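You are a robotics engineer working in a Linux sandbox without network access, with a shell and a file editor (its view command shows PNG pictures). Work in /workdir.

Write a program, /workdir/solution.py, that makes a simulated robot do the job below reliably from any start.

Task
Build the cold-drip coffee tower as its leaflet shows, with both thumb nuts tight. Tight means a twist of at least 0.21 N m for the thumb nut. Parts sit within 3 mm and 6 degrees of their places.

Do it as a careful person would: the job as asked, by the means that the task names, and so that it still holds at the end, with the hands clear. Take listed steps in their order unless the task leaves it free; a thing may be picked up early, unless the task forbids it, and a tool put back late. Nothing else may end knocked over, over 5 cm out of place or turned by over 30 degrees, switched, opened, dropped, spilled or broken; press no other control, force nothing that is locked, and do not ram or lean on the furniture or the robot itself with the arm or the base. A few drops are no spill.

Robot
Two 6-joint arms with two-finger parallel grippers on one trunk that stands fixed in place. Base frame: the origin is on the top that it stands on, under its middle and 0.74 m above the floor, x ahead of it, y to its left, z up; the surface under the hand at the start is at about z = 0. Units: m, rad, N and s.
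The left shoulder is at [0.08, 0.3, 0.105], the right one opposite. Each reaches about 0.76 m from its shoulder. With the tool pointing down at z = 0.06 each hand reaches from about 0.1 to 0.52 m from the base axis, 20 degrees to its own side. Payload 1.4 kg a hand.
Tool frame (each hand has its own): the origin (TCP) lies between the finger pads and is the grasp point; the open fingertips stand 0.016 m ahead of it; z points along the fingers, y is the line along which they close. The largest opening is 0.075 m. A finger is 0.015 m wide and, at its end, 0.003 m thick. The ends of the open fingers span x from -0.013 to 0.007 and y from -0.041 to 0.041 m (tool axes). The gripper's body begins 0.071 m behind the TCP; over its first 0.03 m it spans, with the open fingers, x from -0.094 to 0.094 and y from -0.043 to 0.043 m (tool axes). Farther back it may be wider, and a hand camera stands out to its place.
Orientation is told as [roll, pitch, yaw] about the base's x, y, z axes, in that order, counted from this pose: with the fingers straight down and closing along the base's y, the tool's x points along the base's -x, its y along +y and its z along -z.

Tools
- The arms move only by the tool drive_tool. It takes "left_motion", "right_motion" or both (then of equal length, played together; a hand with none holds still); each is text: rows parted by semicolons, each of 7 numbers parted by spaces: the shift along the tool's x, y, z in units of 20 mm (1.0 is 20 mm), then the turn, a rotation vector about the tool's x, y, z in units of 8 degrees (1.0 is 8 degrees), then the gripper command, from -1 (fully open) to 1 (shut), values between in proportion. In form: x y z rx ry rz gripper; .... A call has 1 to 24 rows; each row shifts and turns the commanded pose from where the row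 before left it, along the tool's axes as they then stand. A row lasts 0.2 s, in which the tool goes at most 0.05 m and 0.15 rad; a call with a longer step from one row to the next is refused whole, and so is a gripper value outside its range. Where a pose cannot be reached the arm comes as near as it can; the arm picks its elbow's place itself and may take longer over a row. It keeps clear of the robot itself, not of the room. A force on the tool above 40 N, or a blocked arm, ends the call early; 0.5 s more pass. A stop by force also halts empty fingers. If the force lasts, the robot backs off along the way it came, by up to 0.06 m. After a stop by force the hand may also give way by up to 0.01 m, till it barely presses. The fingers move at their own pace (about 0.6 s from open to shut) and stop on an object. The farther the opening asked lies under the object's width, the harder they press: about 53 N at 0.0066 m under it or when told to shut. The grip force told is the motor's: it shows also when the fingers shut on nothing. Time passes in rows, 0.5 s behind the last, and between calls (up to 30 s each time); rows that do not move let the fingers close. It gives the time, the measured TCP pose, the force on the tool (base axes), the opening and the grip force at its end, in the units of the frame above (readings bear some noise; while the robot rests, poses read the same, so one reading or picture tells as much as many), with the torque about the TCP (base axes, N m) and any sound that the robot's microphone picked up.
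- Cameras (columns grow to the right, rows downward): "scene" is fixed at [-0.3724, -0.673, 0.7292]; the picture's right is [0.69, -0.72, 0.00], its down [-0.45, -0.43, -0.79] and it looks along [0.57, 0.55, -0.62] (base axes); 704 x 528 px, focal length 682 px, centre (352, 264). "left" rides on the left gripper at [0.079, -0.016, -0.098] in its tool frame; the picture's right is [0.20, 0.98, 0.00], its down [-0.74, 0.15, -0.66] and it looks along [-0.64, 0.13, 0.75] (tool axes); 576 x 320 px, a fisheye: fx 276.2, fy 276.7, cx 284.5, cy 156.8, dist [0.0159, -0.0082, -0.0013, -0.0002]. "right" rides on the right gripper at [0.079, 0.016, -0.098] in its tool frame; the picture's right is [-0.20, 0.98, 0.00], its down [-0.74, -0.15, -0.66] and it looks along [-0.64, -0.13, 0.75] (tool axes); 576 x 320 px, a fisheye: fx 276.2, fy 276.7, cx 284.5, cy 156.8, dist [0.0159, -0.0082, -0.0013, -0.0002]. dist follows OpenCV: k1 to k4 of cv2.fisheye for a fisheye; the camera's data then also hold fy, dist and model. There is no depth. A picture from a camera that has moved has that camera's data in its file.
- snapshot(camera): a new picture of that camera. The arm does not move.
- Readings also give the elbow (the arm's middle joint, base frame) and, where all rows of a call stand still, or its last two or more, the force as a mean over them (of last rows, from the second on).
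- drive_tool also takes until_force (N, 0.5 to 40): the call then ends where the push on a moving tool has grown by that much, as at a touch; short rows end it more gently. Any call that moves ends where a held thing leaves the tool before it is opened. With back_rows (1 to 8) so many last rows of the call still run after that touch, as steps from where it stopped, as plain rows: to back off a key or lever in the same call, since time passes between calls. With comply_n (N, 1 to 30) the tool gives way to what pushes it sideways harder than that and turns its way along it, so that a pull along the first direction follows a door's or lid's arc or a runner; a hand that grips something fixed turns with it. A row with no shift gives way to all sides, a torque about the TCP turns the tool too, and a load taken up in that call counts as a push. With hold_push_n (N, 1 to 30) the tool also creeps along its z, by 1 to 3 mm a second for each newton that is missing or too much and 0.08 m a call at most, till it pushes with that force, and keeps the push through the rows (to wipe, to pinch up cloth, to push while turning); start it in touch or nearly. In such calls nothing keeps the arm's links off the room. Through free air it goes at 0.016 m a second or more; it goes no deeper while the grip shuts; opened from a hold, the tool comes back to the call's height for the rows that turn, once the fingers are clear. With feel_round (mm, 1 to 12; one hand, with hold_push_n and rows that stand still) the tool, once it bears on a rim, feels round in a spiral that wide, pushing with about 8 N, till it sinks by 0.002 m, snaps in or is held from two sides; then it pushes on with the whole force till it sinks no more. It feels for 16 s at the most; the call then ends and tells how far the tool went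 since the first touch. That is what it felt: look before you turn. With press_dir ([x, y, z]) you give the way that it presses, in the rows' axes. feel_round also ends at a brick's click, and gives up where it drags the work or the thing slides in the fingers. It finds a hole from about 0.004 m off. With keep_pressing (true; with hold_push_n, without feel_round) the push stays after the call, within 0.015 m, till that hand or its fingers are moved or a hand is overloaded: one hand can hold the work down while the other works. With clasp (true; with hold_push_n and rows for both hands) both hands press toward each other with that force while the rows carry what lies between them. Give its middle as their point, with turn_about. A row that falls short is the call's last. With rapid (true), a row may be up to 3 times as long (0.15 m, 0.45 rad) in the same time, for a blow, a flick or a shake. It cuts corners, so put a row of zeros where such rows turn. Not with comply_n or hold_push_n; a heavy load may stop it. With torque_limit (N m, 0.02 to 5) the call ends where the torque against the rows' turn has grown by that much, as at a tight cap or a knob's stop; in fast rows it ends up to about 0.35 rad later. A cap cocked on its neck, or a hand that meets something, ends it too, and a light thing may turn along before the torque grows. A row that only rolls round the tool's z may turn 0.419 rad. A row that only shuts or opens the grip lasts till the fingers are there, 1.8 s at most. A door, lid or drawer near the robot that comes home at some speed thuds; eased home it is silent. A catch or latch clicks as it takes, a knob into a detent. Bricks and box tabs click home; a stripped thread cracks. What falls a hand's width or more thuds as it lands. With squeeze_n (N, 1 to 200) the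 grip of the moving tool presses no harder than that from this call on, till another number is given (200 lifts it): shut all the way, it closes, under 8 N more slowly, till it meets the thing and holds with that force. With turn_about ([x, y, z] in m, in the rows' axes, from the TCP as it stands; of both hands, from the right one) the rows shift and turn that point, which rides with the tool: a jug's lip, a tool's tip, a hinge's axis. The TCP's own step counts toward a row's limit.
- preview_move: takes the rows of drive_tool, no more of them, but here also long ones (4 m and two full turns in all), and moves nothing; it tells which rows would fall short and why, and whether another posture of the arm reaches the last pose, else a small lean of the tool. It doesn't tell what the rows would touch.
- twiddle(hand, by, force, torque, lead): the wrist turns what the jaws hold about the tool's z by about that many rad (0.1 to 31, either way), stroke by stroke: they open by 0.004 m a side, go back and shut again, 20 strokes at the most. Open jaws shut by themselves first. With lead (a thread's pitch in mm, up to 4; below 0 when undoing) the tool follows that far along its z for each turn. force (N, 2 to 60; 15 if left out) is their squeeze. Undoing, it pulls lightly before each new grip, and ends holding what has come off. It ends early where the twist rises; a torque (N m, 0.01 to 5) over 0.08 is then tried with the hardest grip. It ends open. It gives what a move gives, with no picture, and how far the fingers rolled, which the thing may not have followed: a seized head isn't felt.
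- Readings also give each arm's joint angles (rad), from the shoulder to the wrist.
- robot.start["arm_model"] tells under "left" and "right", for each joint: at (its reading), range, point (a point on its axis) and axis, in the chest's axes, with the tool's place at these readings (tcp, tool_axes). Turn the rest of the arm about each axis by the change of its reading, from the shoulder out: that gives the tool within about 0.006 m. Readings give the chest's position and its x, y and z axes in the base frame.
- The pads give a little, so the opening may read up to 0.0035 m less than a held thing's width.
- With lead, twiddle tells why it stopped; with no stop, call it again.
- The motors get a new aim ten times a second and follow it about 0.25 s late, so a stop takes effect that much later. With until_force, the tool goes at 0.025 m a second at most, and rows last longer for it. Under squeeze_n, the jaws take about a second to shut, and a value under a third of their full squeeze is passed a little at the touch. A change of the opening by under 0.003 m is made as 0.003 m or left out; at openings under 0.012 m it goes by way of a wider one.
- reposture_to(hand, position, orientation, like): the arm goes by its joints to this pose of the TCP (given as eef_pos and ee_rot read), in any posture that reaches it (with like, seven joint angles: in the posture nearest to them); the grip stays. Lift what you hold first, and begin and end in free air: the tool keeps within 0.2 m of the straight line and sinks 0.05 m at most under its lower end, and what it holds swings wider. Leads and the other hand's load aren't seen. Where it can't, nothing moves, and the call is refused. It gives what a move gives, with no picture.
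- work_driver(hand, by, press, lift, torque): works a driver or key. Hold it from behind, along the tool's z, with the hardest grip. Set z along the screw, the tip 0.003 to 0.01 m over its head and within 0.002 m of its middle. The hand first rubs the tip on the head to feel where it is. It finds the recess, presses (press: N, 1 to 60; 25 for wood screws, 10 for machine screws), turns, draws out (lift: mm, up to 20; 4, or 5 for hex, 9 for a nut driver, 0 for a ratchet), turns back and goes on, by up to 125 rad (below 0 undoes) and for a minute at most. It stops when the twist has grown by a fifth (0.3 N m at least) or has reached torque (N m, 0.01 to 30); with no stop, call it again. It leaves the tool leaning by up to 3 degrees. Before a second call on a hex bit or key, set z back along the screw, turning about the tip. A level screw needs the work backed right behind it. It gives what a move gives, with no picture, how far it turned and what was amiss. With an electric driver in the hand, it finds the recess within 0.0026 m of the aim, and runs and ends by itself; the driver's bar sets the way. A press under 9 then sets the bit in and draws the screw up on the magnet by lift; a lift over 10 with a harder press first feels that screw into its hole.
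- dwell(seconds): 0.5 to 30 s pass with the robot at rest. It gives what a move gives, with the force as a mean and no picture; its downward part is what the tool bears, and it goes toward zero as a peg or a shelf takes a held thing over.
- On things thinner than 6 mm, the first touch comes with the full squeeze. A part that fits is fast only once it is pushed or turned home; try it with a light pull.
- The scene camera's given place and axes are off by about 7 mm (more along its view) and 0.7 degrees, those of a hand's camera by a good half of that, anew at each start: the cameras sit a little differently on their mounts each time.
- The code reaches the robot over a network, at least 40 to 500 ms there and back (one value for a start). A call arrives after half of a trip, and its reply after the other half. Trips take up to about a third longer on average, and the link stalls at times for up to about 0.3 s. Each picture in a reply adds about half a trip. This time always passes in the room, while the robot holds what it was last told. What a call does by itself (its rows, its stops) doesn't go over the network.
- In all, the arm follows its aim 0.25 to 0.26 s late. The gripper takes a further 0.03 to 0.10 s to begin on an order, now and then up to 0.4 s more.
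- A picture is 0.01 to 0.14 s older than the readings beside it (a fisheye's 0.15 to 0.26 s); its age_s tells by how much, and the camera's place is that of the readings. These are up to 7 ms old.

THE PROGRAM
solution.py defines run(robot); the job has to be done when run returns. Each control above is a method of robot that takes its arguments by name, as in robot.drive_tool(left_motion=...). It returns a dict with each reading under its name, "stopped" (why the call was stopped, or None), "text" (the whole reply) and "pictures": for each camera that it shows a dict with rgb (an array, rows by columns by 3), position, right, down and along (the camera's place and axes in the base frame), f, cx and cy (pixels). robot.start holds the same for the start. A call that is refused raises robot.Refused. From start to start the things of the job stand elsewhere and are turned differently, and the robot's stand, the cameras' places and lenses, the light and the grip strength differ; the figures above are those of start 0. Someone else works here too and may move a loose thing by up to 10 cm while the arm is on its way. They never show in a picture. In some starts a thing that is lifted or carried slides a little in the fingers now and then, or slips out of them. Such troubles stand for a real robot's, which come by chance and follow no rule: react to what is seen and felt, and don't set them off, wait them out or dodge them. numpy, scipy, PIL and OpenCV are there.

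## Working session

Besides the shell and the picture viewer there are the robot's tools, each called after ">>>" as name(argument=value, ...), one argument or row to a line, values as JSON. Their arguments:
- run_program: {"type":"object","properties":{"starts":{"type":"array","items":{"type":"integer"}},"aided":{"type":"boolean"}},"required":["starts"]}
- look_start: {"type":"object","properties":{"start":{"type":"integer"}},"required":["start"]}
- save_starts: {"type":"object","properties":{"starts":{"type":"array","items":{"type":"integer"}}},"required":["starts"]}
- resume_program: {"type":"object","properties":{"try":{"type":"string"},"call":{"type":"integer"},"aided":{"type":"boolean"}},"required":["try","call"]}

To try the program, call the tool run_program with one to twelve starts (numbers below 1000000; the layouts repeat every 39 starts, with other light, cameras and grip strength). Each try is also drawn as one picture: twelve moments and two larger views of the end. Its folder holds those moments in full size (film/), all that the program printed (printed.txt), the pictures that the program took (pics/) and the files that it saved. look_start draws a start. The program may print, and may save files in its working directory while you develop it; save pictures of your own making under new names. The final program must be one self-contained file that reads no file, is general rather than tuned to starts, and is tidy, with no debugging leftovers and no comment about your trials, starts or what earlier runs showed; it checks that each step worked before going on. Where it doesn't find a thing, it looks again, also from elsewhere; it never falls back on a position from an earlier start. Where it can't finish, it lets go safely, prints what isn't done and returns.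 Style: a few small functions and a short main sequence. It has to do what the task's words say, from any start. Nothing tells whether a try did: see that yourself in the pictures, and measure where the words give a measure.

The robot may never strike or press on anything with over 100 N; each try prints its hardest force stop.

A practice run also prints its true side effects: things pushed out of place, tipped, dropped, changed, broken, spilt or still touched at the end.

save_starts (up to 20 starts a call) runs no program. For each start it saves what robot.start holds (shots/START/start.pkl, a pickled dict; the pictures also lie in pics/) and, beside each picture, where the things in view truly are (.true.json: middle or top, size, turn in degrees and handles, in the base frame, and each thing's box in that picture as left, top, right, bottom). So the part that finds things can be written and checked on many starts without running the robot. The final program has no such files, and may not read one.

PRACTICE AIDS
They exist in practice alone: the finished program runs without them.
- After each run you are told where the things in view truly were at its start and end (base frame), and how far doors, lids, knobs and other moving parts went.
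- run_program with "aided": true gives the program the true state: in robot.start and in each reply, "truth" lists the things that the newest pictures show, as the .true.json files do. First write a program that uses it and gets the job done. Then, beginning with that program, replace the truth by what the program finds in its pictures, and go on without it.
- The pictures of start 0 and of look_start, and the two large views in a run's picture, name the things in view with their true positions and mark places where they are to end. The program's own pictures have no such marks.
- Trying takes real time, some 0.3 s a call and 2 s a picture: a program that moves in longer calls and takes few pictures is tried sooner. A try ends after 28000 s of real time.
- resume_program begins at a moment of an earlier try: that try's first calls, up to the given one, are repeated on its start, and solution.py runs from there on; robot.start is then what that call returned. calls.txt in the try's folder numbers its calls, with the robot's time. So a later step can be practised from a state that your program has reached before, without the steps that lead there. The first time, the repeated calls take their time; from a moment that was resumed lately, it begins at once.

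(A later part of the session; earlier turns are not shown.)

View /tmp/m0.png

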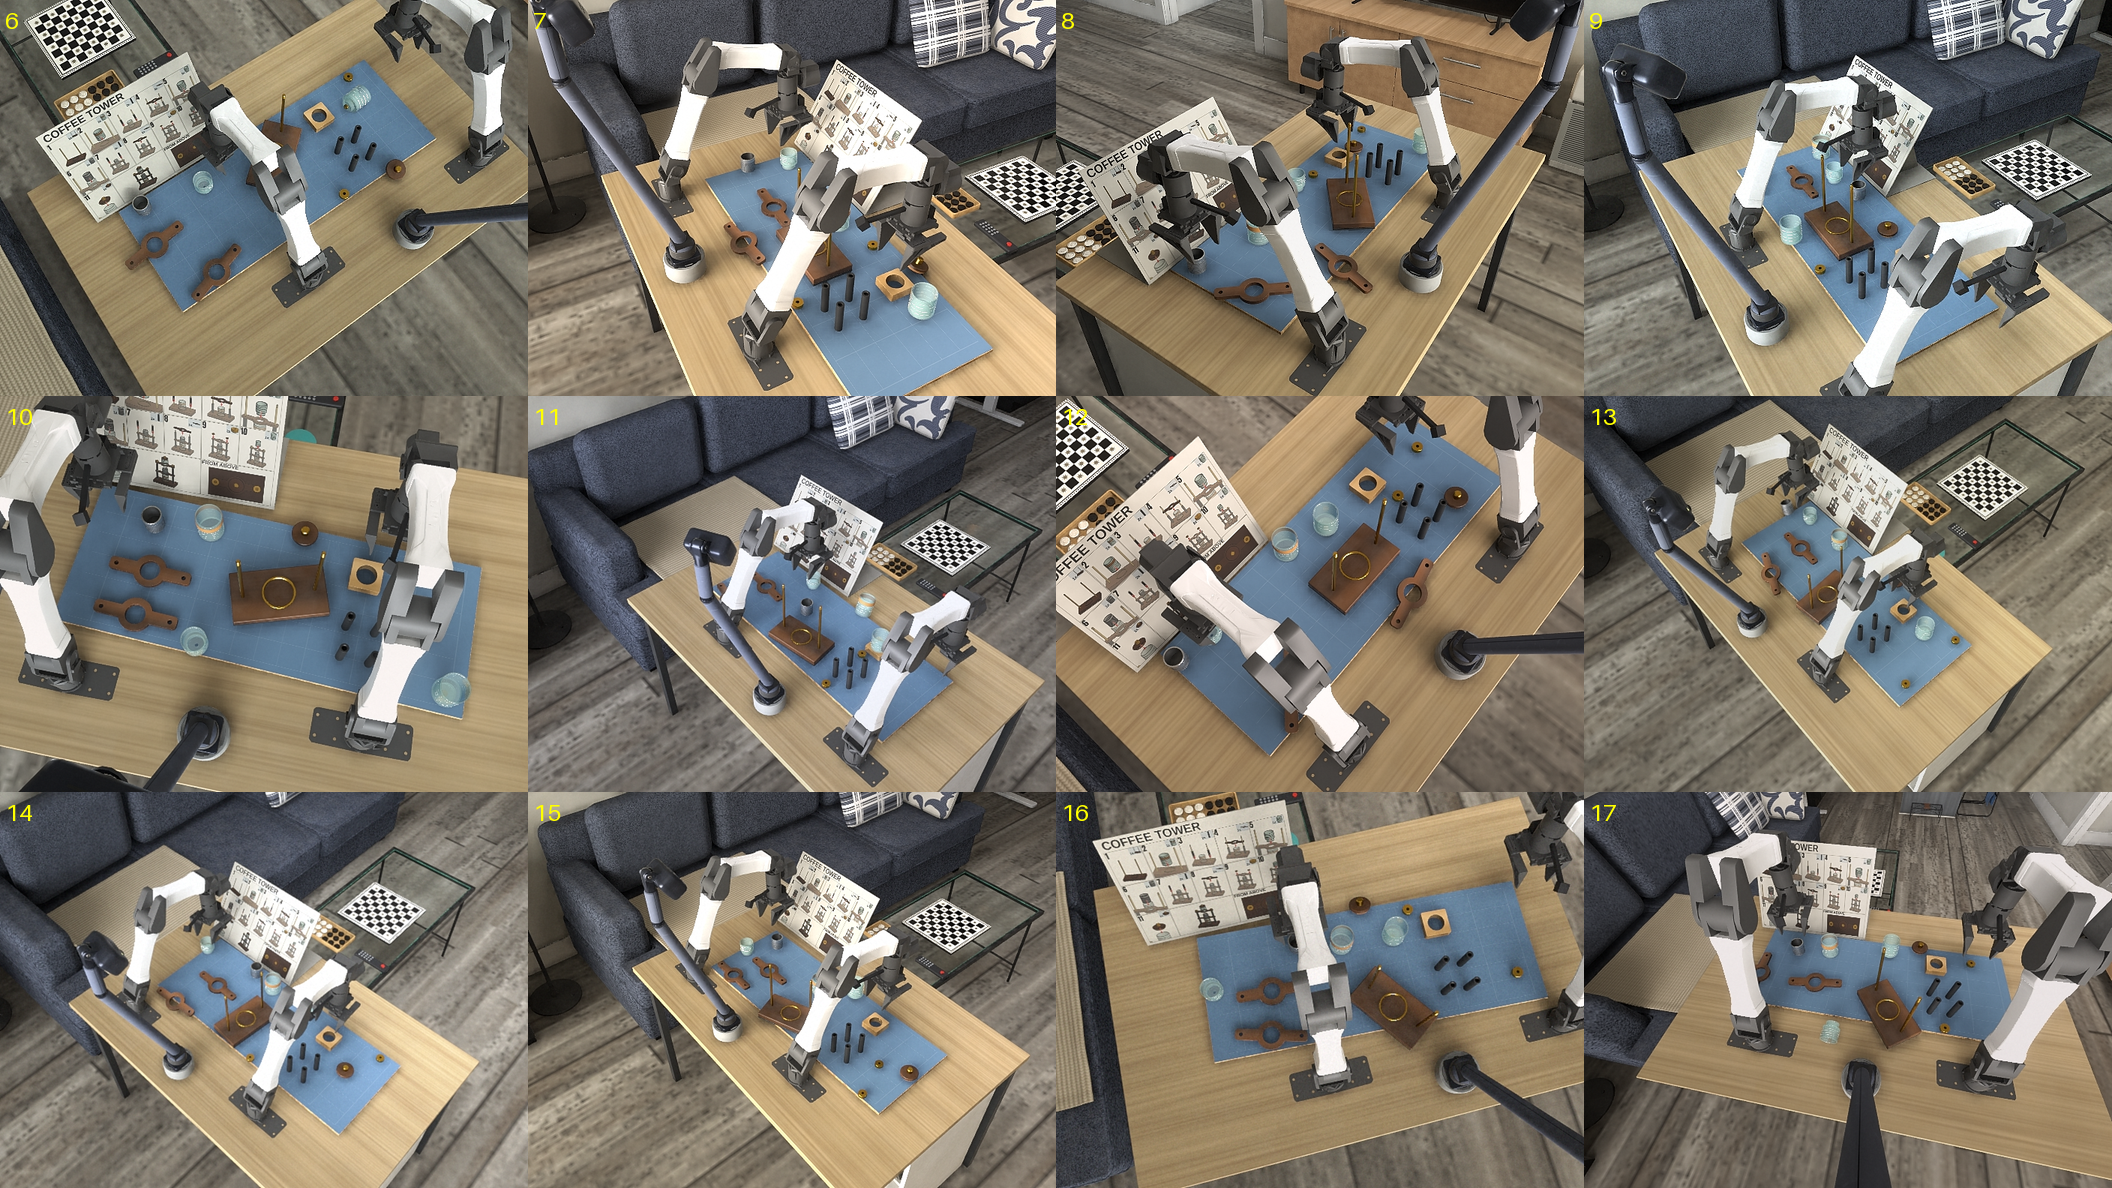

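```bash
mkdir -p /workdir/dev; cd /workdir; cat > solution.py <<'E'
import numpy as np, time, pickle
from scipy.spatial.transform import Rotation as Rot
R0=np.diag([-1.,1,-1])
def rot(rpy): return Rot.from_euler('xyz',rpy).as_matrix()@R0
LOG=[]
def run(robot):
    st={'r':robot.start}
    def call(name,**k):
        t=time.time(); r=getattr(robot,name)(**k); 
        print(name,{a:(b if len(str(b))<40 else '..') for a,b in k.items()},'wall %.2f'%(time.time()-t),list(r.get('pictures',{}).keys()),r.get('stopped'))
        if 'left_eef_pos' in r: st['r']=r
        return r
    def pose(h): r=st['r']; return np.array(r[h+'_eef_pos']),rot(r[h+'_ee_rot'])
    def go(h,p,R,g=-1):
        p0,Ra=pose(h); rv=Rot.from_matrix(Ra.T@R).as_rotvec()
        n=int(max(1,np.ceil(np.linalg.norm(p-p0)/0.04),np.ceil(np.linalg.norm(rv)/0.13)))
        rows=[];Rc=Ra
        for i in range(n):
            d=Rc.T@(p-p0)/n; rows.append(' '.join('%.5f'%v for v in [*(d/0.02),*(np.degrees(rv/n)/8),g])); Rc=Rc@Rot.from_rotvec(rv/n).as_matrix()
        r=call('drive_tool',**{h+'_motion':'; '.join(rows)})
        print('  aim',p,'got',r[h+'_eef_pos'],r[h+'_ee_rot'],r['clock'])
        return r
    r=call('drive_tool',left_motion='0 0 0 0 0 0 -1'); print(r['text']); print(r.keys())
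    for i in range(3):
        r=call('drive_tool',left_motion='0 0 0 0 0 0 -1'); print(r['left_eef_pos'],r['clock'])
    go('left',np.array([.36,.29,.3]),rot([0,0,0]))
    for y,z,x in[(.26,.30,.52),(.12,.30,.52),(.12,.20,.47),(.26,.20,.47),(.17,.3,.45)]:
        r=go('left',np.array([x,y,z]),rot([0,-.6,0]))
        r=call('drive_tool',left_motion='0 0 0 0 0 0 -1'); print(r['left_eef_pos'],r['clock'])
        r=call('snapshot',camera='left')
    print(r['text']); print(r.keys())
    r=call('preview_move',left_motion='0 0 -50 0 0 0 -1'); print(r)
    r=call('dwell',seconds=1); print(r['text'])
E
```

```text
(no output)
```

>>> run_program(
  starts=[0],
  aided=true,
)

```text
start 0: the program ran to its end; ended at 20 s after 22 calls; force stops 0; side effects: none; picture: runs/003_start0/film.png
truly, at the start (base frame, m): tower base middle [0.348, -0.119, 0.12], turned -98.0 degrees; coffee carafe middle [0.433, 0.224, 0.043], turned 56.0 degrees; spacer tube middle [0.223, -0.311, 0.05], turned -90.0 degrees; spacer tube middle [0.288, -0.311, 0.05], turned -90.0 degrees; spacer tube middle [0.223, -0.371, 0.05], turned -90.0 degrees; spacer tube middle [0.288, -0.371, 0.05], turned -90.0 degrees; tower shelf middle [0.161, 0.088, 0.015], turned 65.0 degrees; tower shelf middle [0.305, 0.119, 0.015], turned -90.0 degrees; grounds cylinder middle [0.19, -0.133, 0.037], turned 173.0 degrees; coffee strainer middle [0.245, 0.249, 0.033], turned 80.0 degrees; water flask middle [0.475, -0.162, 0.05], turned -31.0 degrees; flask lid middle [0.367, -0.435, 0.025], turned -104.0 degrees; thumb nut middle [0.165, -0.503, 0.017], turned -111.0 degrees; thumb nut middle [0.393, -0.266, 0.017], turned 155.0 degrees; blue work board middle [0.322, -0.141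, 0.016], turned -90.0 degrees; coffee tower leaflet middle [0.603, 0.17, 0.133], turned -90.0 degrees
truly, at the end (base frame, m): tower base middle [0.348, -0.119, 0.12], turned -98.0 degrees; coffee carafe middle [0.433, 0.224, 0.043], turned 56.0 degrees; spacer tube middle [0.223, -0.311, 0.05], turned -90.0 degrees; spacer tube middle [0.288, -0.311, 0.05], turned -90.0 degrees; spacer tube middle [0.223, -0.371, 0.05], turned -90.0 degrees; spacer tube middle [0.288, -0.371, 0.05], turned -90.0 degrees; tower shelf middle [0.161, 0.088, 0.015], turned 65.0 degrees; tower shelf middle [0.305, 0.119, 0.015], turned -90.0 degrees; grounds cylinder middle [0.19, -0.133, 0.037], turned 173.0 degrees; coffee strainer middle [0.245, 0.249, 0.033], turned 80.0 degrees; water flask middle [0.475, -0.162, 0.05], turned -31.0 degrees; flask lid middle [0.367, -0.435, 0.025], turned -104.0 degrees; thumb nut middle [0.165, -0.503, 0.017], turned -111.0 degrees; thumb nut middle [0.393, -0.266, 0.017], turned 155.0 degrees; blue work board middle [0.322, -0.141, 0.016], turned -90.0 degrees; coffee tower leaflet middle [0.603, 0.17, 0.133], turned -90.0 degrees
018, 0.018, 0.08], 'yaw': -90.0, 'tilt': 0, 'foot_top_z': [0.01, 0.09]}, {'name': 'spacer tube', 'centre': [0.288, -0.371, 0.05], 'size': [0.018, 0.018, 0.08], 'yaw': -90.0, 'tilt': 0, 'foot_top_z': [0.01, 0.09]}, {'name': 'tower shelf', 'centre': [0.161, 0.088, 0.015], 'size': [0.18, 0.072, 0.01], 'yaw': 65.0, 'tilt': 0, 'foot_top_z': [0.01, 0.02]}, {'name': 'tower shelf', 'centre': [0.305, 0.119, 0.015], 'size': [0.18, 0.072, 0.01], 'yaw': -90.0, 'tilt': 0, 'foot_top_z': [0.01, 0.02]}, {'name': 'grounds cylinder', 'centre': [0.19, -0.133, 0.037], 'size': [0.052, 0.052, 0.054], 'yaw': 173.0, 'tilt': 0, 'foot_top_z':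 [0.01, 0.064]}, {'name': 'coffee strainer', 'centre': [0.245, 0.249, 0.033], 'size': [0.044, 0.044, 0.046], 'yaw': 80.0, 'tilt': 0, 'foot_top_z': [0.01, 0.056]}, {'name': 'water flask', 'centre': [0.475, -0.162, 0.05], 'size': [0.058, 0.058, 0.079], 'yaw': -31.0, 'tilt': 0, 'foot_top_z': [0.01, 0.089]}, {'name': 'flask lid', 'centre': [0.367, -0.435, 0.025], 'size': [0.058, 0.058, 0.03], 'yaw': -104.0, 'tilt': 0, 'foot_top_z': [0.01, 0.04]}, {'name': 'thumb nut', 'centre': [0.165, -0.503, 0.017], 'size': [0.028, 0.028, 0.014], 'yaw': -111.0, 'tilt': 0, 'foot_top_z': [0.01, 0.024]}, {'name': 'thumb nut', 'centre': [0.393, -0.266, 0.017], 'size': [0.028, 0.028, 0.014], 'yaw': 155.0, 'tilt': 0, 'foot_top_z': [0.01, 0.024]}, {'name': 'blue work board', 'centre': [0.322, -0.141, 0.016], 'size': [0.86, 0.33, 0.032], 'yaw': -90.0, 'tilt': 0, 'foot_top_z': [0.0, 0.032]}, {'name': 'coffee tower leaflet', 'centre': [0.603, 0.17, 0.133], 'size': [0.42, 0.193, 0.265], 'yaw': -90.0, 'tilt': 0, 'foot_top_z': [0.0, 0.265]}], 'pictures': {}}
dwell {'seconds': 1} wall 1.31 [] None
clock: 20.2
left_eef_pos: [0.4437, 0.1685, 0.3062]
left_ee_rot: [-0.017, -0.633, -0.028]
left_force: [-5.6, 2.3, -5.8]
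left_mean force: [-5.14, 2.62, -6.66]
left_wrist_torque: [-0.04, -0.04, -0.1]
left_gripper_width: 0.0749
left_grasp_force: 0.1
left_joint angles: [0.377, 0.415, 0.0, 0.597, 1.518, 1.758, 0.284]
left_elbow: [0.1781, 0.253, 0.347]
right_eef_pos: [0.398, -0.294, 0.1217]
right_ee_rot: [0.012, 0.021, -0.009]
right_force: [0.3, -0.6, 1.5]
right_mean force: [-0.17, 0.21, 0.12]
right_wrist_torque: [-0.01, 0.0, -0.01]
right_gripper_width: 0.0749
right_grasp_force: 0.0
right_joint angles: [0.009, 0.452, 0.0, 1.286, 1.424, 1.559, 0.019]
right_elbow: [0.1951, -0.2992, 0.3423]
chest position: [-0.0, -0.0001, 0.1051]
chest axes: [[1.0, 0.0, 0.0], [0.0, 1.0, 0.0], [0.0, 0.0, 1.0]]
```

```bash
cd /workdir; ls runs runs/003_start0 runs/003_start0/*/; cut -c1-300 runs/003_start0/printed.txt | head -120; cat runs/003_start0/calls.txt | cut -c1-200
```

```text
runs:
003_start0

runs/003_start0:
calls.txt
film
film.png
pics
printed.txt
solution.py

runs/003_start0/film/:
00_0s.png
01_0s.png
02_6s.png
03_6s.png
04_6s.png
05_11s.png
06_11s.png
07_17s.png
08_17s.png
09_17s.png
10_20s.png
11_20s.png

runs/003_start0/pics/:
000_left.json
000_left.png
000_right.json
000_right.png
000_scene.json
000_scene.png
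009_left.json
009_left.png
012_left.json
012_left.png
016_left.json
016_left.png
019_left.json
019_left.png
023_left.json
023_left.png
drive_tool {'left_motion': '0 0 0 0 0 0 -1'} wall 0.75 [] None
clock: 0.9
left_eef_pos: [0.3971, 0.2932, 0.1123]
left_ee_rot: [-0.016, 0.012, 0.009]
left_force: [0.0, 0.1, 0.1]
left_mean force: [-0.01, -0.15, -0.07]
left_wrist_torque: [-0.04, 0.01, 0.0]
left_gripper_width: 0.0749
left_grasp_force: 0.0
left_joint angles: [0.01, 0.438, 0.0, 1.34, 1.375, 1.555, 0.019]
left_elbow: [0.1919, 0.299, 0.3441]
right_eef_pos: [0.3979, -0.294, 0.1217]
right_ee_rot: [0.012, 0.021, -0.009]
right_force: [-0.4, -0.2, -0.1]
right_mean force: [-0.28, 0.06, -0.21]
right_wrist_torque: [-0.02, 0.01, 0.0]
right_gripper_width: 0.0749
right_grasp_force: 0.1
right_joint angles: [0.009, 0.452, 0.0, 1.286, 1.424, 1.559, 0.019]
right_elbow: [0.1951, -0.2992, 0.3423]
left joints allow a turn about the tool's z of: [2.094, -2.094]
chest position: [-0.0, -0.0001, 0.1051]
chest axes: [[1.0, 0.0, 0.0], [0.0, 1.0, 0.0], [0.0, 0.0, 1.0]]
dict_keys(['stopped', 'text', 'clock', 'left_eef_pos', 'left_ee_rot', 'left_force', 'left_mean force', 'left_wrist_torque', 'left_gripper_width', 'left_grasp_force', 'left_joint angles', 'left_elbow', 'right_eef_pos', 'right_ee_rot', 'right_force', 'right_mean force', 'right_wrist_torque', 'right_gr
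drive_tool {'left_motion': '0 0 0 0 0 0 -1'} wall 0.77 [] None
[0.3971, 0.2932, 0.1123] 1.8
drive_tool {'left_motion': '0 0 0 0 0 0 -1'} wall 0.79 [] None
[0.3971, 0.2932, 0.1123] 2.8
drive_tool {'left_motion': '0 0 0 0 0 0 -1'} wall 0.80 [] None
[0.3971, 0.2932, 0.1123] 3.8
drive_tool {'left_motion': '..'} wall 0.95 [] None
  aim [0.36 0.29 0.3 ] got [0.3883, 0.2929, 0.1461] [-0.014, 0.026, 0.007] 4.9
drive_tool {'left_motion': '..'} wall 0.80 [] None
  aim [0.52 0.26 0.3 ] got [0.4002, 0.2914, 0.1621] [-0.016, -0.04, 0.004] 5.8
drive_tool {'left_motion': '0 0 0 0 0 0 -1'} wall 0.99 [] None
[0.4003, 0.2912, 0.1622] 6.8
snapshot {'camera': 'left'} wall 0.83 ['left'] None
drive_tool {'left_motion': '..'} wall 1.16 [] None
  aim [0.52 0.12 0.3 ] got [0.4204, 0.2559, 0.1912] [-0.021, -0.169, -0.008] 8.4
drive_tool {'left_motion': '0 0 0 0 0 0 -1'} wall 0.78 [] None
[0.4204, 0.2559, 0.1913] 9.4
snapshot {'camera': 'left'} wall 0.76 ['left'] None
drive_tool {'left_motion': '..'} wall 1.41 [] None
  aim [0.47 0.12 0.2 ] got [0.4672, 0.1191, 0.1994] [0.014, -0.566, -0.039] 11.2
drive_tool {'left_motion': '0 0 0 0 0 0 -1'} wall 0.95 [] None
[0.4727, 0.1194, 0.2019] 12.2
snapshot {'camera': 'left'} wall 0.76 ['left'] None
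drive_tool {'left_motion': '..'} wall 1.33 [] None
  aim [0.47 0.26 0.2 ] got [0.4673, 0.2656, 0.1974] [0.009, -0.599, 0.06] 14.1
drive_tool {'left_motion': '0 0 0 0 0 0 -1'} wall 0.77 [] None
[0.4681, 0.2642, 0.1971] 15.0
snapshot {'camera': 'left'} wall 0.71 ['left'] None
drive_tool {'left_motion': '..'} wall 1.37 [] None
  aim [0.45 0.17 0.3 ] got [0.4536, 0.1643, 0.3127] [-0.044, -0.684, -0.026] 16.9
drive_tool {'left_motion': '0 0 0 0 0 0 -1'} wall 0.91 [] None
[0.4437, 0.1686, 0.3061] 17.9
snapshot {'camera': 'left'} wall 0.73 ['left'] None
taken
dict_keys(['stopped', 'text', 'taken', 'truth', 'pictures'])
preview_move {'left_motion': '0 0 -50 0 0 0 -1'} wall 0.40 [] None
{'stopped': None, 'text': 'left hand would fall short: row 1 (row 1: joint 4 at its end (1 is at the shoulder); short by 0.999 m and 0.0 rad; no clear posture reaches the last pose from here)', 'left hand would fall short': 'row 1 (row 1: joint 4 at its end (1 is at the shoulder); short by 0.999 m a
dwell {'seconds': 1} wall 1.31 [] None
clock: 20.2
left_eef_pos: [0.4437, 0.1685, 0.3062]
left_ee_rot: [-0.017, -0.633, -0.028]
left_force: [-5.6, 2.3, -5.8]
left_mean force: [-5.14, 2.62, -6.66]
left_wrist_torque: [-0.04, -0.04, -0.1]
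left_gripper_width: 0.0749
left_grasp_force: 0.1
left_joint angles: [0.377, 0.415, 0.0, 0.597, 1.518, 1.758, 0.284]
left_elbow: [0.1781, 0.253, 0.347]
right_eef_pos: [0.398, -0.294, 0.1217]
right_ee_rot: [0.012, 0.021, -0.009]
right_force: [0.3, -0.6, 1.5]
right_mean force: [-0.17, 0.21, 0.12]
right_wrist_torque: [-0.01, 0.0, -0.01]
right_gripper_width: 0.0749
right_grasp_force: 0.0
right_joint angles: [0.009, 0.452, 0.0, 1.286, 1.424, 1.559, 0.019]
right_elbow: [0.1951, -0.2992, 0.3423]
chest position: [-0.0, -0.0001, 0.1051]
chest axes: [[1.0, 0.0, 0.0], [0.0, 1.0, 0.0], [0.0, 0.0, 1.0]]
1 0.9 s drive_tool
2 1.8 s drive_tool
3 2.8 s drive_tool
4 3.8 s drive_tool
5 4.9 s drive_tool
6 5.8 s drive_tool
7 6.8 s drive_tool
8 7.1 s snapshot
9 8.4 s drive_tool
10 9.4 s drive_tool
11 9.6 s snapshot
12 11.2 s drive_tool
13 12.2 s drive_tool
14 12.4 s snapshot
15 14.1 s drive_tool
16 15.0 s drive_tool
17 15.2 s snapshot
18 16.9 s drive_tool
19 17.9 s drive_tool
20 18.1 s snapshot
21 18.5 s preview_move
22 20.2 s dwell
```

```bash
cd /workdir; python3 - <<'E'
from PIL import Image
W=Image.new('RGB',(576*4,320*4))
for i,n in enumerate(['012','016','019','023']):
    W.paste(Image.open(f'runs/003_start0/pics/{n}_left.png').rotate(180).resize((1152,640),Image.LANCZOS),((i%2)*1152,(i//2)*640))
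W.save('/tmp/m.png')
E
sed -i "s|print('  aim',p,'got'|print([l for l in r['text'].split(chr(10)) if not l.startswith(('left_','right_','chest'))],[k for k in r if not k.startswith(('left_','right_','chest'))],n);print('  aim',p,'got'|; /preview_move/d" solution.py
```

```text
(no output)
```

View /tmp/m.png

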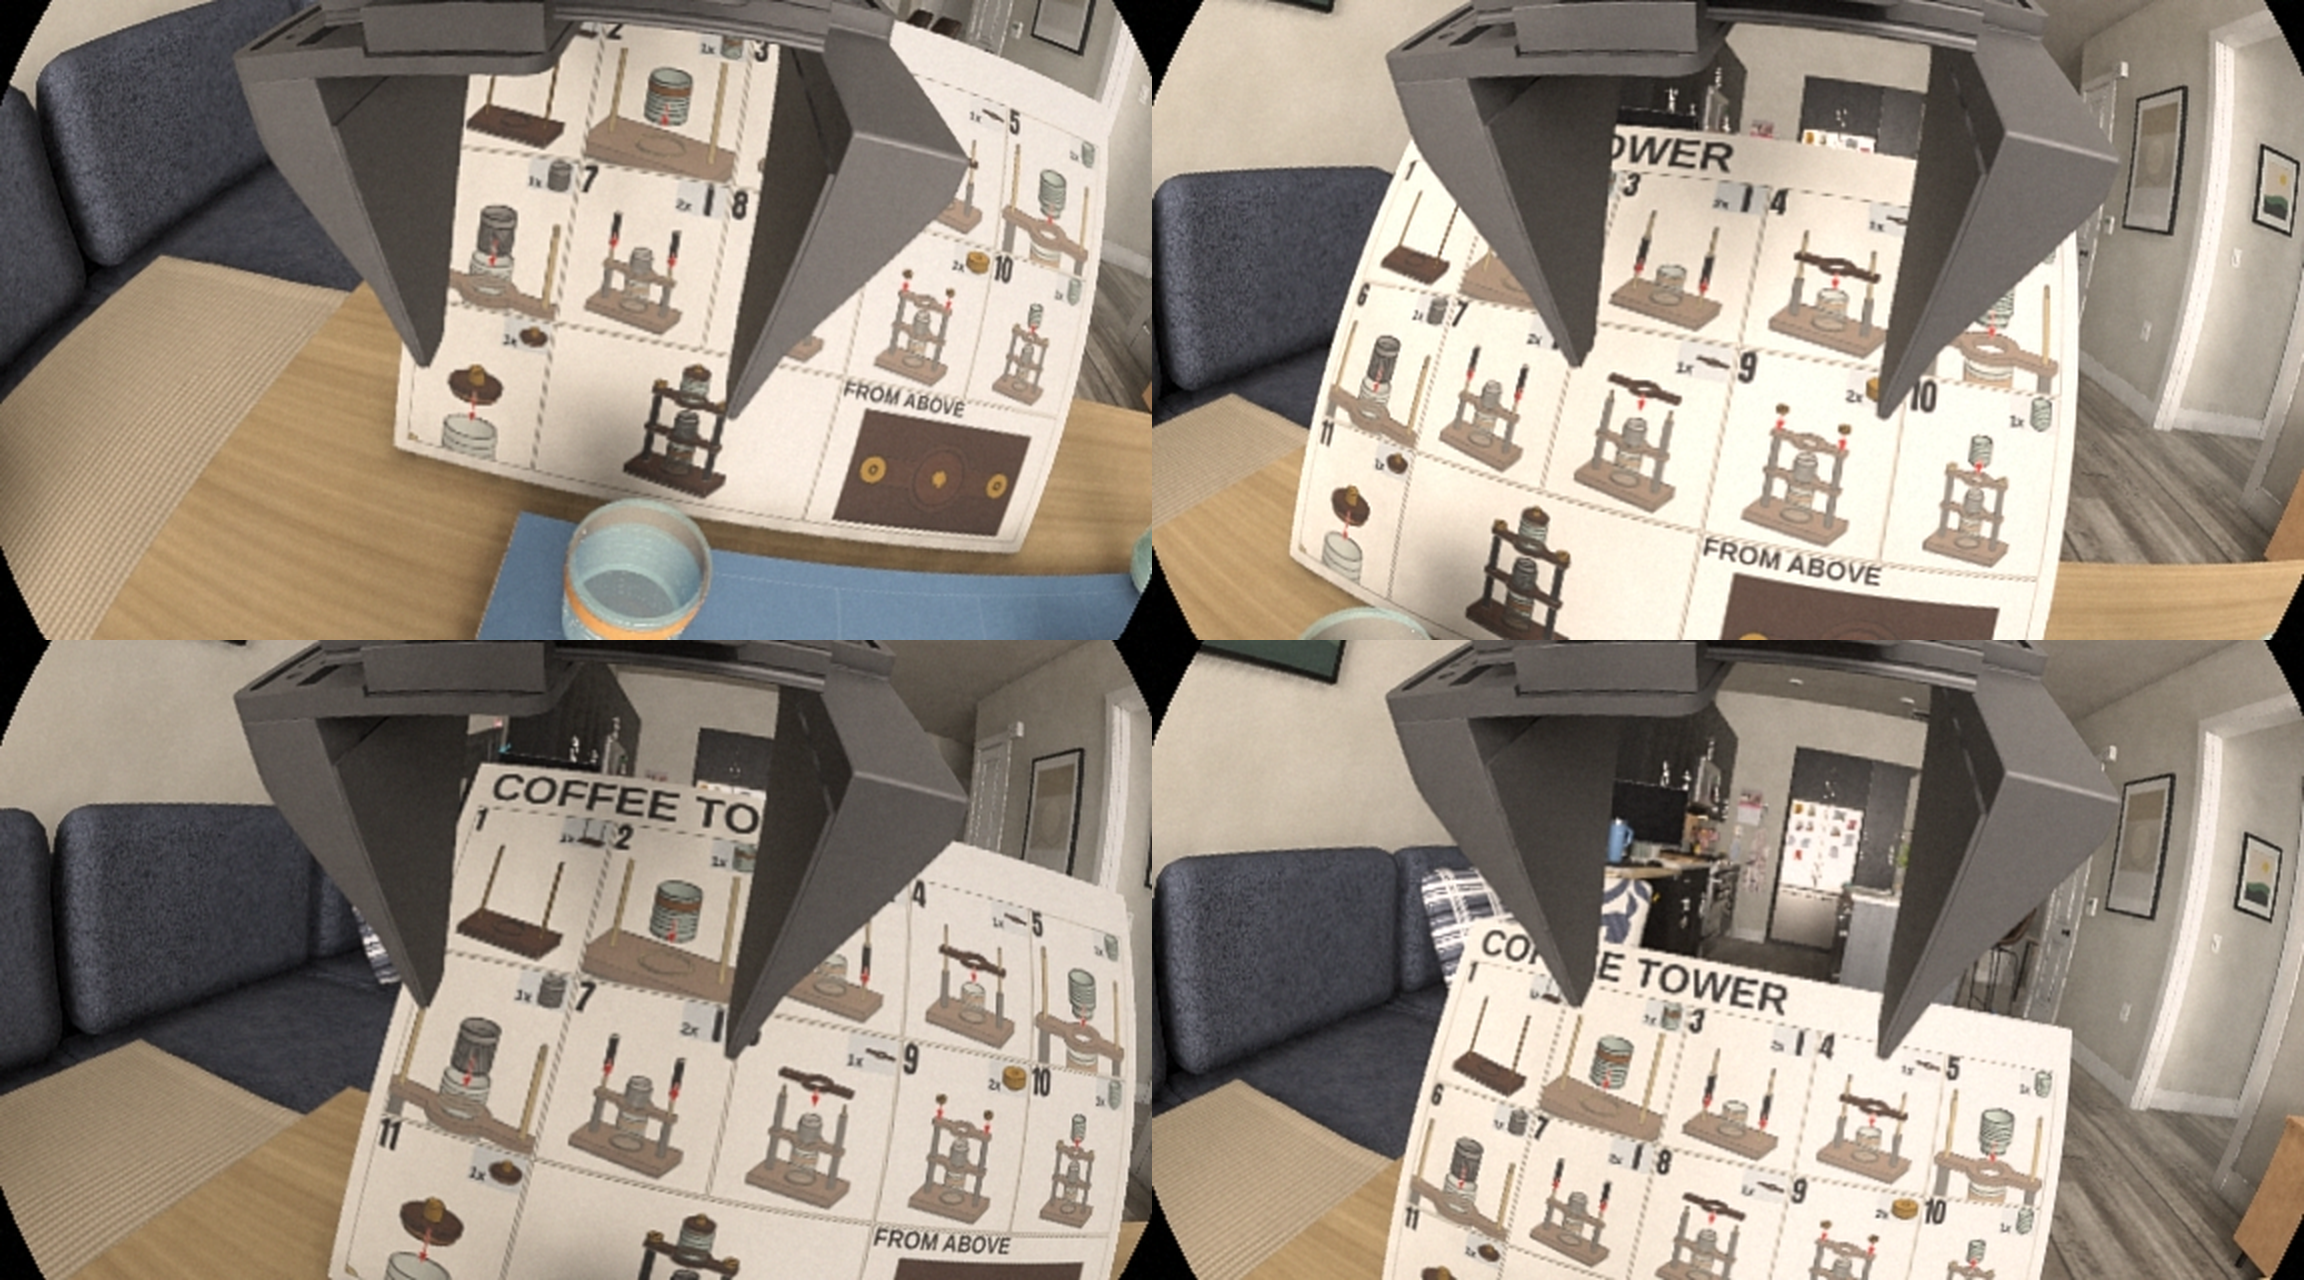

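>>> run_program(
  starts=[0],
)

```text
start 0: the program ran to its end; ended at 20 s after 21 calls; force stops 0; side effects: none; picture: runs/004_start0/film.png
truly, at the start (base frame, m): tower base middle [0.348, -0.119, 0.12], turned -98.0 degrees; coffee carafe middle [0.433, 0.224, 0.043], turned 56.0 degrees; spacer tube middle [0.223, -0.311, 0.05], turned -90.0 degrees; spacer tube middle [0.288, -0.311, 0.05], turned -90.0 degrees; spacer tube middle [0.223, -0.371, 0.05], turned -90.0 degrees; spacer tube middle [0.288, -0.371, 0.05], turned -90.0 degrees; tower shelf middle [0.161, 0.088, 0.015], turned 65.0 degrees; tower shelf middle [0.305, 0.119, 0.015], turned -90.0 degrees; grounds cylinder middle [0.19, -0.133, 0.037], turned 173.0 degrees; coffee strainer middle [0.245, 0.249, 0.033], turned 80.0 degrees; water flask middle [0.475, -0.162, 0.05], turned -31.0 degrees; flask lid middle [0.367, -0.435, 0.025], turned -104.0 degrees; thumb nut middle [0.165, -0.503, 0.017], turned -111.0 degrees; thumb nut middle [0.393, -0.266, 0.017], turned 155.0 degrees; blue work board middle [0.322, -0.141, 0.016], turned -90.0 degrees; coffee tower leaflet middle [0.603, 0.17, 0.133], turned -90.0 degrees
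truly, at the end (base frame, m): tower base middle [0.348, -0.119, 0.12], turned -98.0 degrees; coffee carafe middle [0.433, 0.224, 0.043], turned 56.0 degrees; spacer tube middle [0.223, -0.311, 0.05], turned -90.0 degrees; spacer tube middle [0.288, -0.311, 0.05], turned -90.0 degrees; spacer tube middle [0.223, -0.371, 0.05], turned -90.0 degrees; spacer tube middle [0.288, -0.371, 0.05], turned -90.0 degrees; tower shelf middle [0.161, 0.088, 0.015], turned 65.0 degrees; tower shelf middle [0.305, 0.119, 0.015], turned -90.0 degrees; grounds cylinder middle [0.19, -0.133, 0.037], turned 173.0 degrees; coffee strainer middle [0.245, 0.249, 0.033], turned 80.0 degrees; water flask middle [0.475, -0.162, 0.05], turned -31.0 degrees; flask lid middle [0.367, -0.435, 0.025], turned -104.0 degrees; thumb nut middle [0.165, -0.503, 0.017], turned -111.0 degrees; thumb nut middle [0.393, -0.266, 0.017], turned 155.0 degrees; blue work board middle [0.322, -0.141, 0.016], turned -90.0 degrees; coffee tower leaflet middle [0.603, 0.17, 0.133], turned -90.0 degrees
 tool's z of", 'pictures'] 7
  aim [0.52 0.12 0.3 ] got [0.4198, 0.2558, 0.1904] [-0.018, -0.169, -0.012] 8.3
drive_tool {'left_motion': '0 0 0 0 0 0 -1'} wall 0.77 [] None
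[0.4199, 0.2561, 0.1904] 9.2
snapshot {'camera': 'left'} wall 0.81 ['left'] None
drive_tool {'left_motion': '..'} wall 1.45 [] None
['clock: 11.1', "left joints allow a turn about the tool's z of: [2.443, -1.571]"] ['stopped', 'text', 'clock', "left joints allow a turn about the tool's z of", 'pictures'] 4
  aim [0.47 0.12 0.2 ] got [0.4674, 0.1197, 0.2028] [0.002, -0.569, -0.03] 11.1
drive_tool {'left_motion': '0 0 0 0 0 0 -1'} wall 0.92 [] None
[0.4728, 0.1199, 0.2029] 12.1
snapshot {'camera': 'left'} wall 0.88 ['left'] None
drive_tool {'left_motion': '..'} wall 1.38 [] None
['clock: 14.0', "left joints allow a turn about the tool's z of: [2.269, -1.92]"] ['stopped', 'text', 'clock', "left joints allow a turn about the tool's z of", 'pictures'] 4
  aim [0.47 0.26 0.2 ] got [0.4676, 0.2652, 0.1978] [0.012, -0.597, 0.061] 14.0
drive_tool {'left_motion': '0 0 0 0 0 0 -1'} wall 0.78 [] None
[0.4688, 0.2638, 0.1982] 14.9
snapshot {'camera': 'left'} wall 0.87 ['left'] None
drive_tool {'left_motion': '..'} wall 1.38 [] None
['clock: 16.8', "left joints allow a turn about the tool's z of: [2.443, -1.745]"] ['stopped', 'text', 'clock', "left joints allow a turn about the tool's z of", 'pictures'] 4
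  aim [0.45 0.17 0.3 ] got [0.4549, 0.1642, 0.3126] [-0.044, -0.681, -0.026] 16.8
drive_tool {'left_motion': '0 0 0 0 0 0 -1'} wall 0.91 [] None
[0.4444, 0.1686, 0.3062] 17.7
snapshot {'camera': 'left'} wall 0.85 ['left'] None
taken
dict_keys(['stopped', 'text', 'taken', 'pictures'])
dwell {'seconds': 1} wall 1.58 [] None
clock: 19.9
left_eef_pos: [0.4443, 0.1686, 0.3061]
left_ee_rot: [-0.017, -0.628, -0.028]
left_force: [1.4, 0.3, 3.2]
left_mean force: [1.81, -0.51, 2.77]
left_wrist_torque: [-0.04, 0.0, -0.05]
left_gripper_width: 0.0749
left_grasp_force: 0.1
left_joint angles: [0.375, 0.428, 0.0, 0.578, 1.531, 1.754, 0.283]
left_elbow: [0.1799, 0.2529, 0.345]
right_eef_pos: [0.398, -0.294, 0.1217]
right_ee_rot: [0.012, 0.021, -0.009]
right_force: [0.1, -0.3, -0.3]
right_mean force: [0.07, -0.11, 0.37]
right_wrist_torque: [-0.03, 0.03, 0.02]
right_gripper_width: 0.0749
right_grasp_force: 0.0
right_joint angles: [0.009, 0.452, 0.0, 1.286, 1.424, 1.559, 0.019]
right_elbow: [0.1951, -0.2992, 0.3423]
chest position: [-0.0, -0.0001, 0.1051]
chest axes: [[1.0, 0.0, 0.0], [0.0, 1.0, 0.0], [0.0, 0.0, 1.0]]
```

```bash
cd /workdir; grep -B1 -A1 "^\['clock" runs/004_start0/printed.txt | cut -c1-500 | head -12; grep -o "'left hand would fall short.\{300\}" runs/003_start0/printed.txt
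```

```text
drive_tool {'left_motion': '..'} wall 0.96 [] None
['clock: 4.9', 'left hand out of reach, approached as far as the arm can: row 2 (row 2: joint 4 at its end (1 is at the shoulder); short by 0.032 m and 0.0 rad)', "left joints allow a turn about the tool's z of: [2.094, -2.094]"] ['stopped', 'text', 'clock', 'left hand out of reach, approached as far as the arm can', "left joints allow a turn about the tool's z of", 'pictures'] 5
  aim [0.36 0.29 0.3 ] got [0.388, 0.2928, 0.1467] [-0.014, 0.023, 0.007] 4.9
drive_tool {'left_motion': '..'} wall 0.79 [] None
['clock: 5.8', 'left hand out of reach, approached as far as the arm can: row 1 (row 1: joint 4 at its end (1 is at the shoulder); short by 0.014 m and 0.035 rad)', "left joints allow a turn about the tool's z of: [2.094, -2.094]"] ['stopped', 'text', 'clock', 'left hand out of reach, approached as far as the arm can', "left joints allow a turn about the tool's z of", 'pictures'] 6
  aim [0.52 0.26 0.3 ] got [0.4011, 0.291, 0.163] [-0.016, -0.047, 0.002] 5.8
--
drive_tool {'left_motion': '..'} wall 1.03 [] None
['clock: 8.3', 'left hand out of reach, approached as far as the arm can: row 2 (row 2: joint 4 at its end (1 is at the shoulder); short by 0.025 m and 0.052 rad)', "left joints allow a turn about the tool's z of: [2.269, -1.92]"] ['stopped', 'text', 'clock', 'left hand out of reach, approached as far as the arm can', "left joints allow a turn about the tool's z of", 'pictures'] 7
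  aim [0.52 0.12 0.3 ] got [0.4198, 0.2558, 0.1904] [-0.018, -0.169, -0.012] 8.3
--
drive_tool {'left_motion': '..'} wall 1.45 [] None
'left hand would fall short: row 1 (row 1: joint 4 at its end (1 is at the shoulder); short by 0.999 m and 0.0 rad; no clear posture reaches the last pose from here)', 'left hand would fall short': 'row 1 (row 1: joint 4 at its end (1 is at the shoulder); short by 0.999 m and 0.0 rad; no clear posture reaches the last pose fr
```

```bash
cd /workdir; cat > /tmp/k.py <<'E'
import pickle,numpy as np
from scipy.spatial.transform import Rotation as Rot
np.set_printoptions(precision=4,suppress=True,linewidth=150)
for s in [0,5,9]:
  S=pickle.load(open(f'shots/{s}/start.pkl','rb'))
  print(S['chest position'],S['chest axes'])
  for h in ['left','right']:
    m=S['arm_model'][h]
    q=np.array([0,0,0,0,0,np.pi/2,0.]); P=np.array(m['point']);A=np.array(m['axis']);tcp=np.array(m['tcp']);T=np.array(m['tool_axes']).T
    for i in range(7):
        if i==2: continue
        R=Rot.from_rotvec(A[i]/np.linalg.norm(A[i])*(q[i]-m['at'][i])).as_matrix()
        P[i+1:]=(P[i+1:]-P[i])@R.T+P[i];A[i+1:]=A[i+1:]@R.T;tcp=R@(tcp-P[i])+P[i];T=R@T
    if s==0: print(h);print(np.c_[P,A]);print(tcp);print(T)
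    else: print(tcp,P[0],m['range'][4])
    c=S['pictures'][h]; R=Rot.from_euler('xyz',S[h+'_ee_rot']).as_matrix()@np.diag([-1,1,-1.])
    print('cam',R.T@(c['position']-S[h+'_eef_pos']),R.T@c['right'],R.T@c['down'],R.T@c['along'],c['f'],c['fy'],c['cx'],c['cy'],c['dist'])
import os
print(set((tuple(S['chest position']),tuple(S['arm_model']['left']['point'][0]),S['pictures']['right']['f'],S['pictures']['right']['rgb'].shape) for S in (pickle.load(open(f'shots/{s}/start.pkl','rb')) for s in range(39) if s!=30)))
E
python3 /tmp/k.py
```

```text
[-0.0, -0.0001, 0.1051] [[1.0, 0.0, 0.0], [0.0, 1.0, 0.0], [0.0, 0.0, 1.0]]
left
[[ 0.06    0.3    -0.0409  0.      0.     -1.    ]
 [ 0.08    0.3    -0.     -0.0001  1.      0.    ]
 [ 0.08    0.3    -0.      0.      0.      0.    ]
 [ 0.08    0.3     0.264  -0.0001  1.      0.    ]
 [ 0.0199  0.2999  0.509  -0.0001  1.     -0.    ]
 [-0.0196  0.3     0.583  -1.     -0.0001 -0.    ]
 [ 0.0199  0.3     0.6183  0.      0.     -1.    ]]
[0.0639 0.3    0.7493]
[[ 1.     -0.0001 -0.    ]
 [ 0.      1.     -0.    ]
 [-0.      0.      1.    ]]
cam [ 0.0788 -0.0165 -0.0986] [0.2028 0.9792 0.0007] [-0.7371  0.1531 -0.6583] [-0.6447  0.133   0.7528] 276.2 276.7 284.5 156.8 [ 0.0159 -0.0082 -0.0013 -0.0002]
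right
[[ 0.06   -0.3    -0.0409  0.      0.      1.    ]
 [ 0.08   -0.3     0.      0.0001  1.      0.    ]
 [ 0.08   -0.3     0.      0.      0.      0.    ]
 [ 0.08   -0.3     0.2641  0.0001  1.      0.    ]
 [ 0.02   -0.3     0.509   0.0001  1.      0.    ]
 [-0.0195 -0.2999  0.583   1.     -0.0001  0.    ]
 [ 0.02   -0.3     0.6183 -0.      0.      1.    ]]
[ 0.064  -0.3     0.7493]
[[ 1.      0.0002 -0.    ]
 [-0.0002  1.      0.    ]
 [ 0.     -0.      1.    ]]
cam [ 0.0789  0.0161 -0.0967] [-0.2022  0.9794 -0.0006] [-0.7379 -0.1527 -0.6575] [-0.644  -0.1325  0.7534] 276.2 276.7 284.5 156.8 [ 0.0159 -0.0082 -0.0013 -0.0002]
[-0.0, -0.0, 0.105] [[1.0, 0.0, 0.0], [0.0, 1.0, 0.0], [0.0, 0.0, 1.0]]
[0.0641 0.3    0.7494] [ 0.06    0.3    -0.0409] [-1.53589, 1.53589]
cam [ 0.0787 -0.0164 -0.0981] [0.2025 0.9793 0.0001] [-0.7375  0.1525 -0.658 ] [-0.6443  0.1332  0.7531] 276.2 276.7 284.5 156.8 [ 0.0159 -0.0082 -0.0013 -0.0002]
[ 0.064  -0.3     0.7493] [ 0.06   -0.3    -0.0409] [-1.53589, 1.53589]
cam [ 0.0785  0.0163 -0.0971] [-0.2027  0.9792  0.0009] [-0.7388 -0.1523 -0.6565] [-0.6428 -0.1338  0.7543] 276.2 276.7 284.5 156.8 [ 0.0159 -0.0082 -0.0013 -0.0002]
[0.0002, -0.0, 0.105] [[1.0, 0.0, 0.0], [0.0, 1.0, 0.0], [0.0, 0.0, 1.0]]
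[0.064  0.3    0.7493] [ 0.06    0.3    -0.0409] [-1.53589, 1.53589]
cam [ 0.0784 -0.0161 -0.0983] [0.2016 0.9795 0.0004] [-0.739   0.1524 -0.6562] [-0.6429  0.132   0.7546] 276.2 276.7 284.5 156.8 [ 0.0159 -0.0082 -0.0013 -0.0002]
[ 0.064  -0.3     0.7493] [ 0.06   -0.3    -0.0409] [-1.53589, 1.53589]
cam [ 0.0782  0.0162 -0.0973] [-0.2039  0.979   0.0002] [-0.7396 -0.1538 -0.6552] [-0.6416 -0.1336  0.7553] 276.2 276.7 284.5 156.8 [ 0.0159 -0.0082 -0.0013 -0.0002]
{((-0.0001, 0.0, 0.1049), (0.06, 0.3, -0.0409), 276.2, (320, 576, 3)), ((0.0001, 0.0002, 0.105), (0.06, 0.3, -0.0409), 276.2, (320, 576, 3)), ((0.0001, 0.0002, 0.1051), (0.06, 0.3, -0.0409), 276.2, (320, 576, 3)), ((-0.0001, 0.0001, 0.105), (0.06, 0.3, -0.0409), 276.2, (320, 576, 3)), ((0.0, -0.0002, 0.1052), (0.06, 0.3, -0.0409), 276.2, (320, 576, 3)), ((-0.0001, 0.0001, 0.1051), (0.06, 0.3, -0.0409), 276.2, (320, 576, 3)), ((-0.0002, -0.0001, 0.1052), (0.06, 0.3, -0.0409), 276.2, (320, 576, 3)), ((0.0, 0.0, 0.1049), (0.06, 0.3, -0.0409), 276.2, (320, 576, 3)), ((-0.0001, 0.0002, 0.105), (0.06, 0.3, -0.0409), 276.2, (320, 576, 3)), ((-0.0, 0.0001, 0.1049), (0.06, 0.3, -0.0409), 276.2, (320, 576, 3)), ((0.0001, 0.0, 0.105), (0.06, 0.3, -0.0409), 276.2, (320, 576, 3)), ((0.0002, 0.0001, 0.105), (0.06, 0.3, -0.0409), 276.2, (320, 576, 3)), ((0.0002, -0.0, 0.105), (0.06, 0.3, -0.0409), 276.2, (320, 576, 3)), ((-0.0, 0.0, 0.1051), (0.06, 0.3, -0.0409), 276.2, (320, 576, 3)), ((-0.0001, -0.0001, 0.105), (0.06, 0.3, -0.0409), 276.2, (320, 576, 3)), ((-0.0, -0.0001, 0.1051), (0.06, 0.3, -0.0409), 276.2, (320, 576, 3)), ((-0.0001, -0.0003, 0.1052), (0.06, 0.3, -0.0409), 276.2, (320, 576, 3)), ((0.0001, -0.0001, 0.105), (0.06, 0.3, -0.0409), 276.2, (320, 576, 3)), ((-0.0, -0.0, 0.105), (0.06, 0.3, -0.0409), 276.2, (320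, 576, 3)), ((-0.0001, -0.0001, 0.1051), (0.06, 0.3, -0.0409), 276.2, (320, 576, 3)), ((0.0, -0.0001, 0.105), (0.06, 0.3, -0.0409), 276.2, (320, 576, 3)), ((-0.0001, -0.0001, 0.1049), (0.06, 0.3, -0.0409), 276.2, (320, 576, 3)), ((0.0001, -0.0002, 0.1051), (0.06, 0.3, -0.0409), 276.2, (320, 576, 3)), ((0.0, 0.0001, 0.105), (0.06, 0.3, -0.0409), 276.2, (320, 576, 3)), ((0.0001, -0.0, 0.1051), (0.06, 0.3, -0.0409), 276.2, (320, 576, 3)), ((-0.0001, 0.0, 0.105), (0.06, 0.3, -0.0409), 276.2, (320, 576, 3)), ((0.0, 0.0, 0.1052), (0.06, 0.3, -0.0409), 276.2, (320, 576, 3)), ((0.0, -0.0001, 0.1049), (0.06, 0.3, -0.0409), 276.2, (320, 576, 3))}
```

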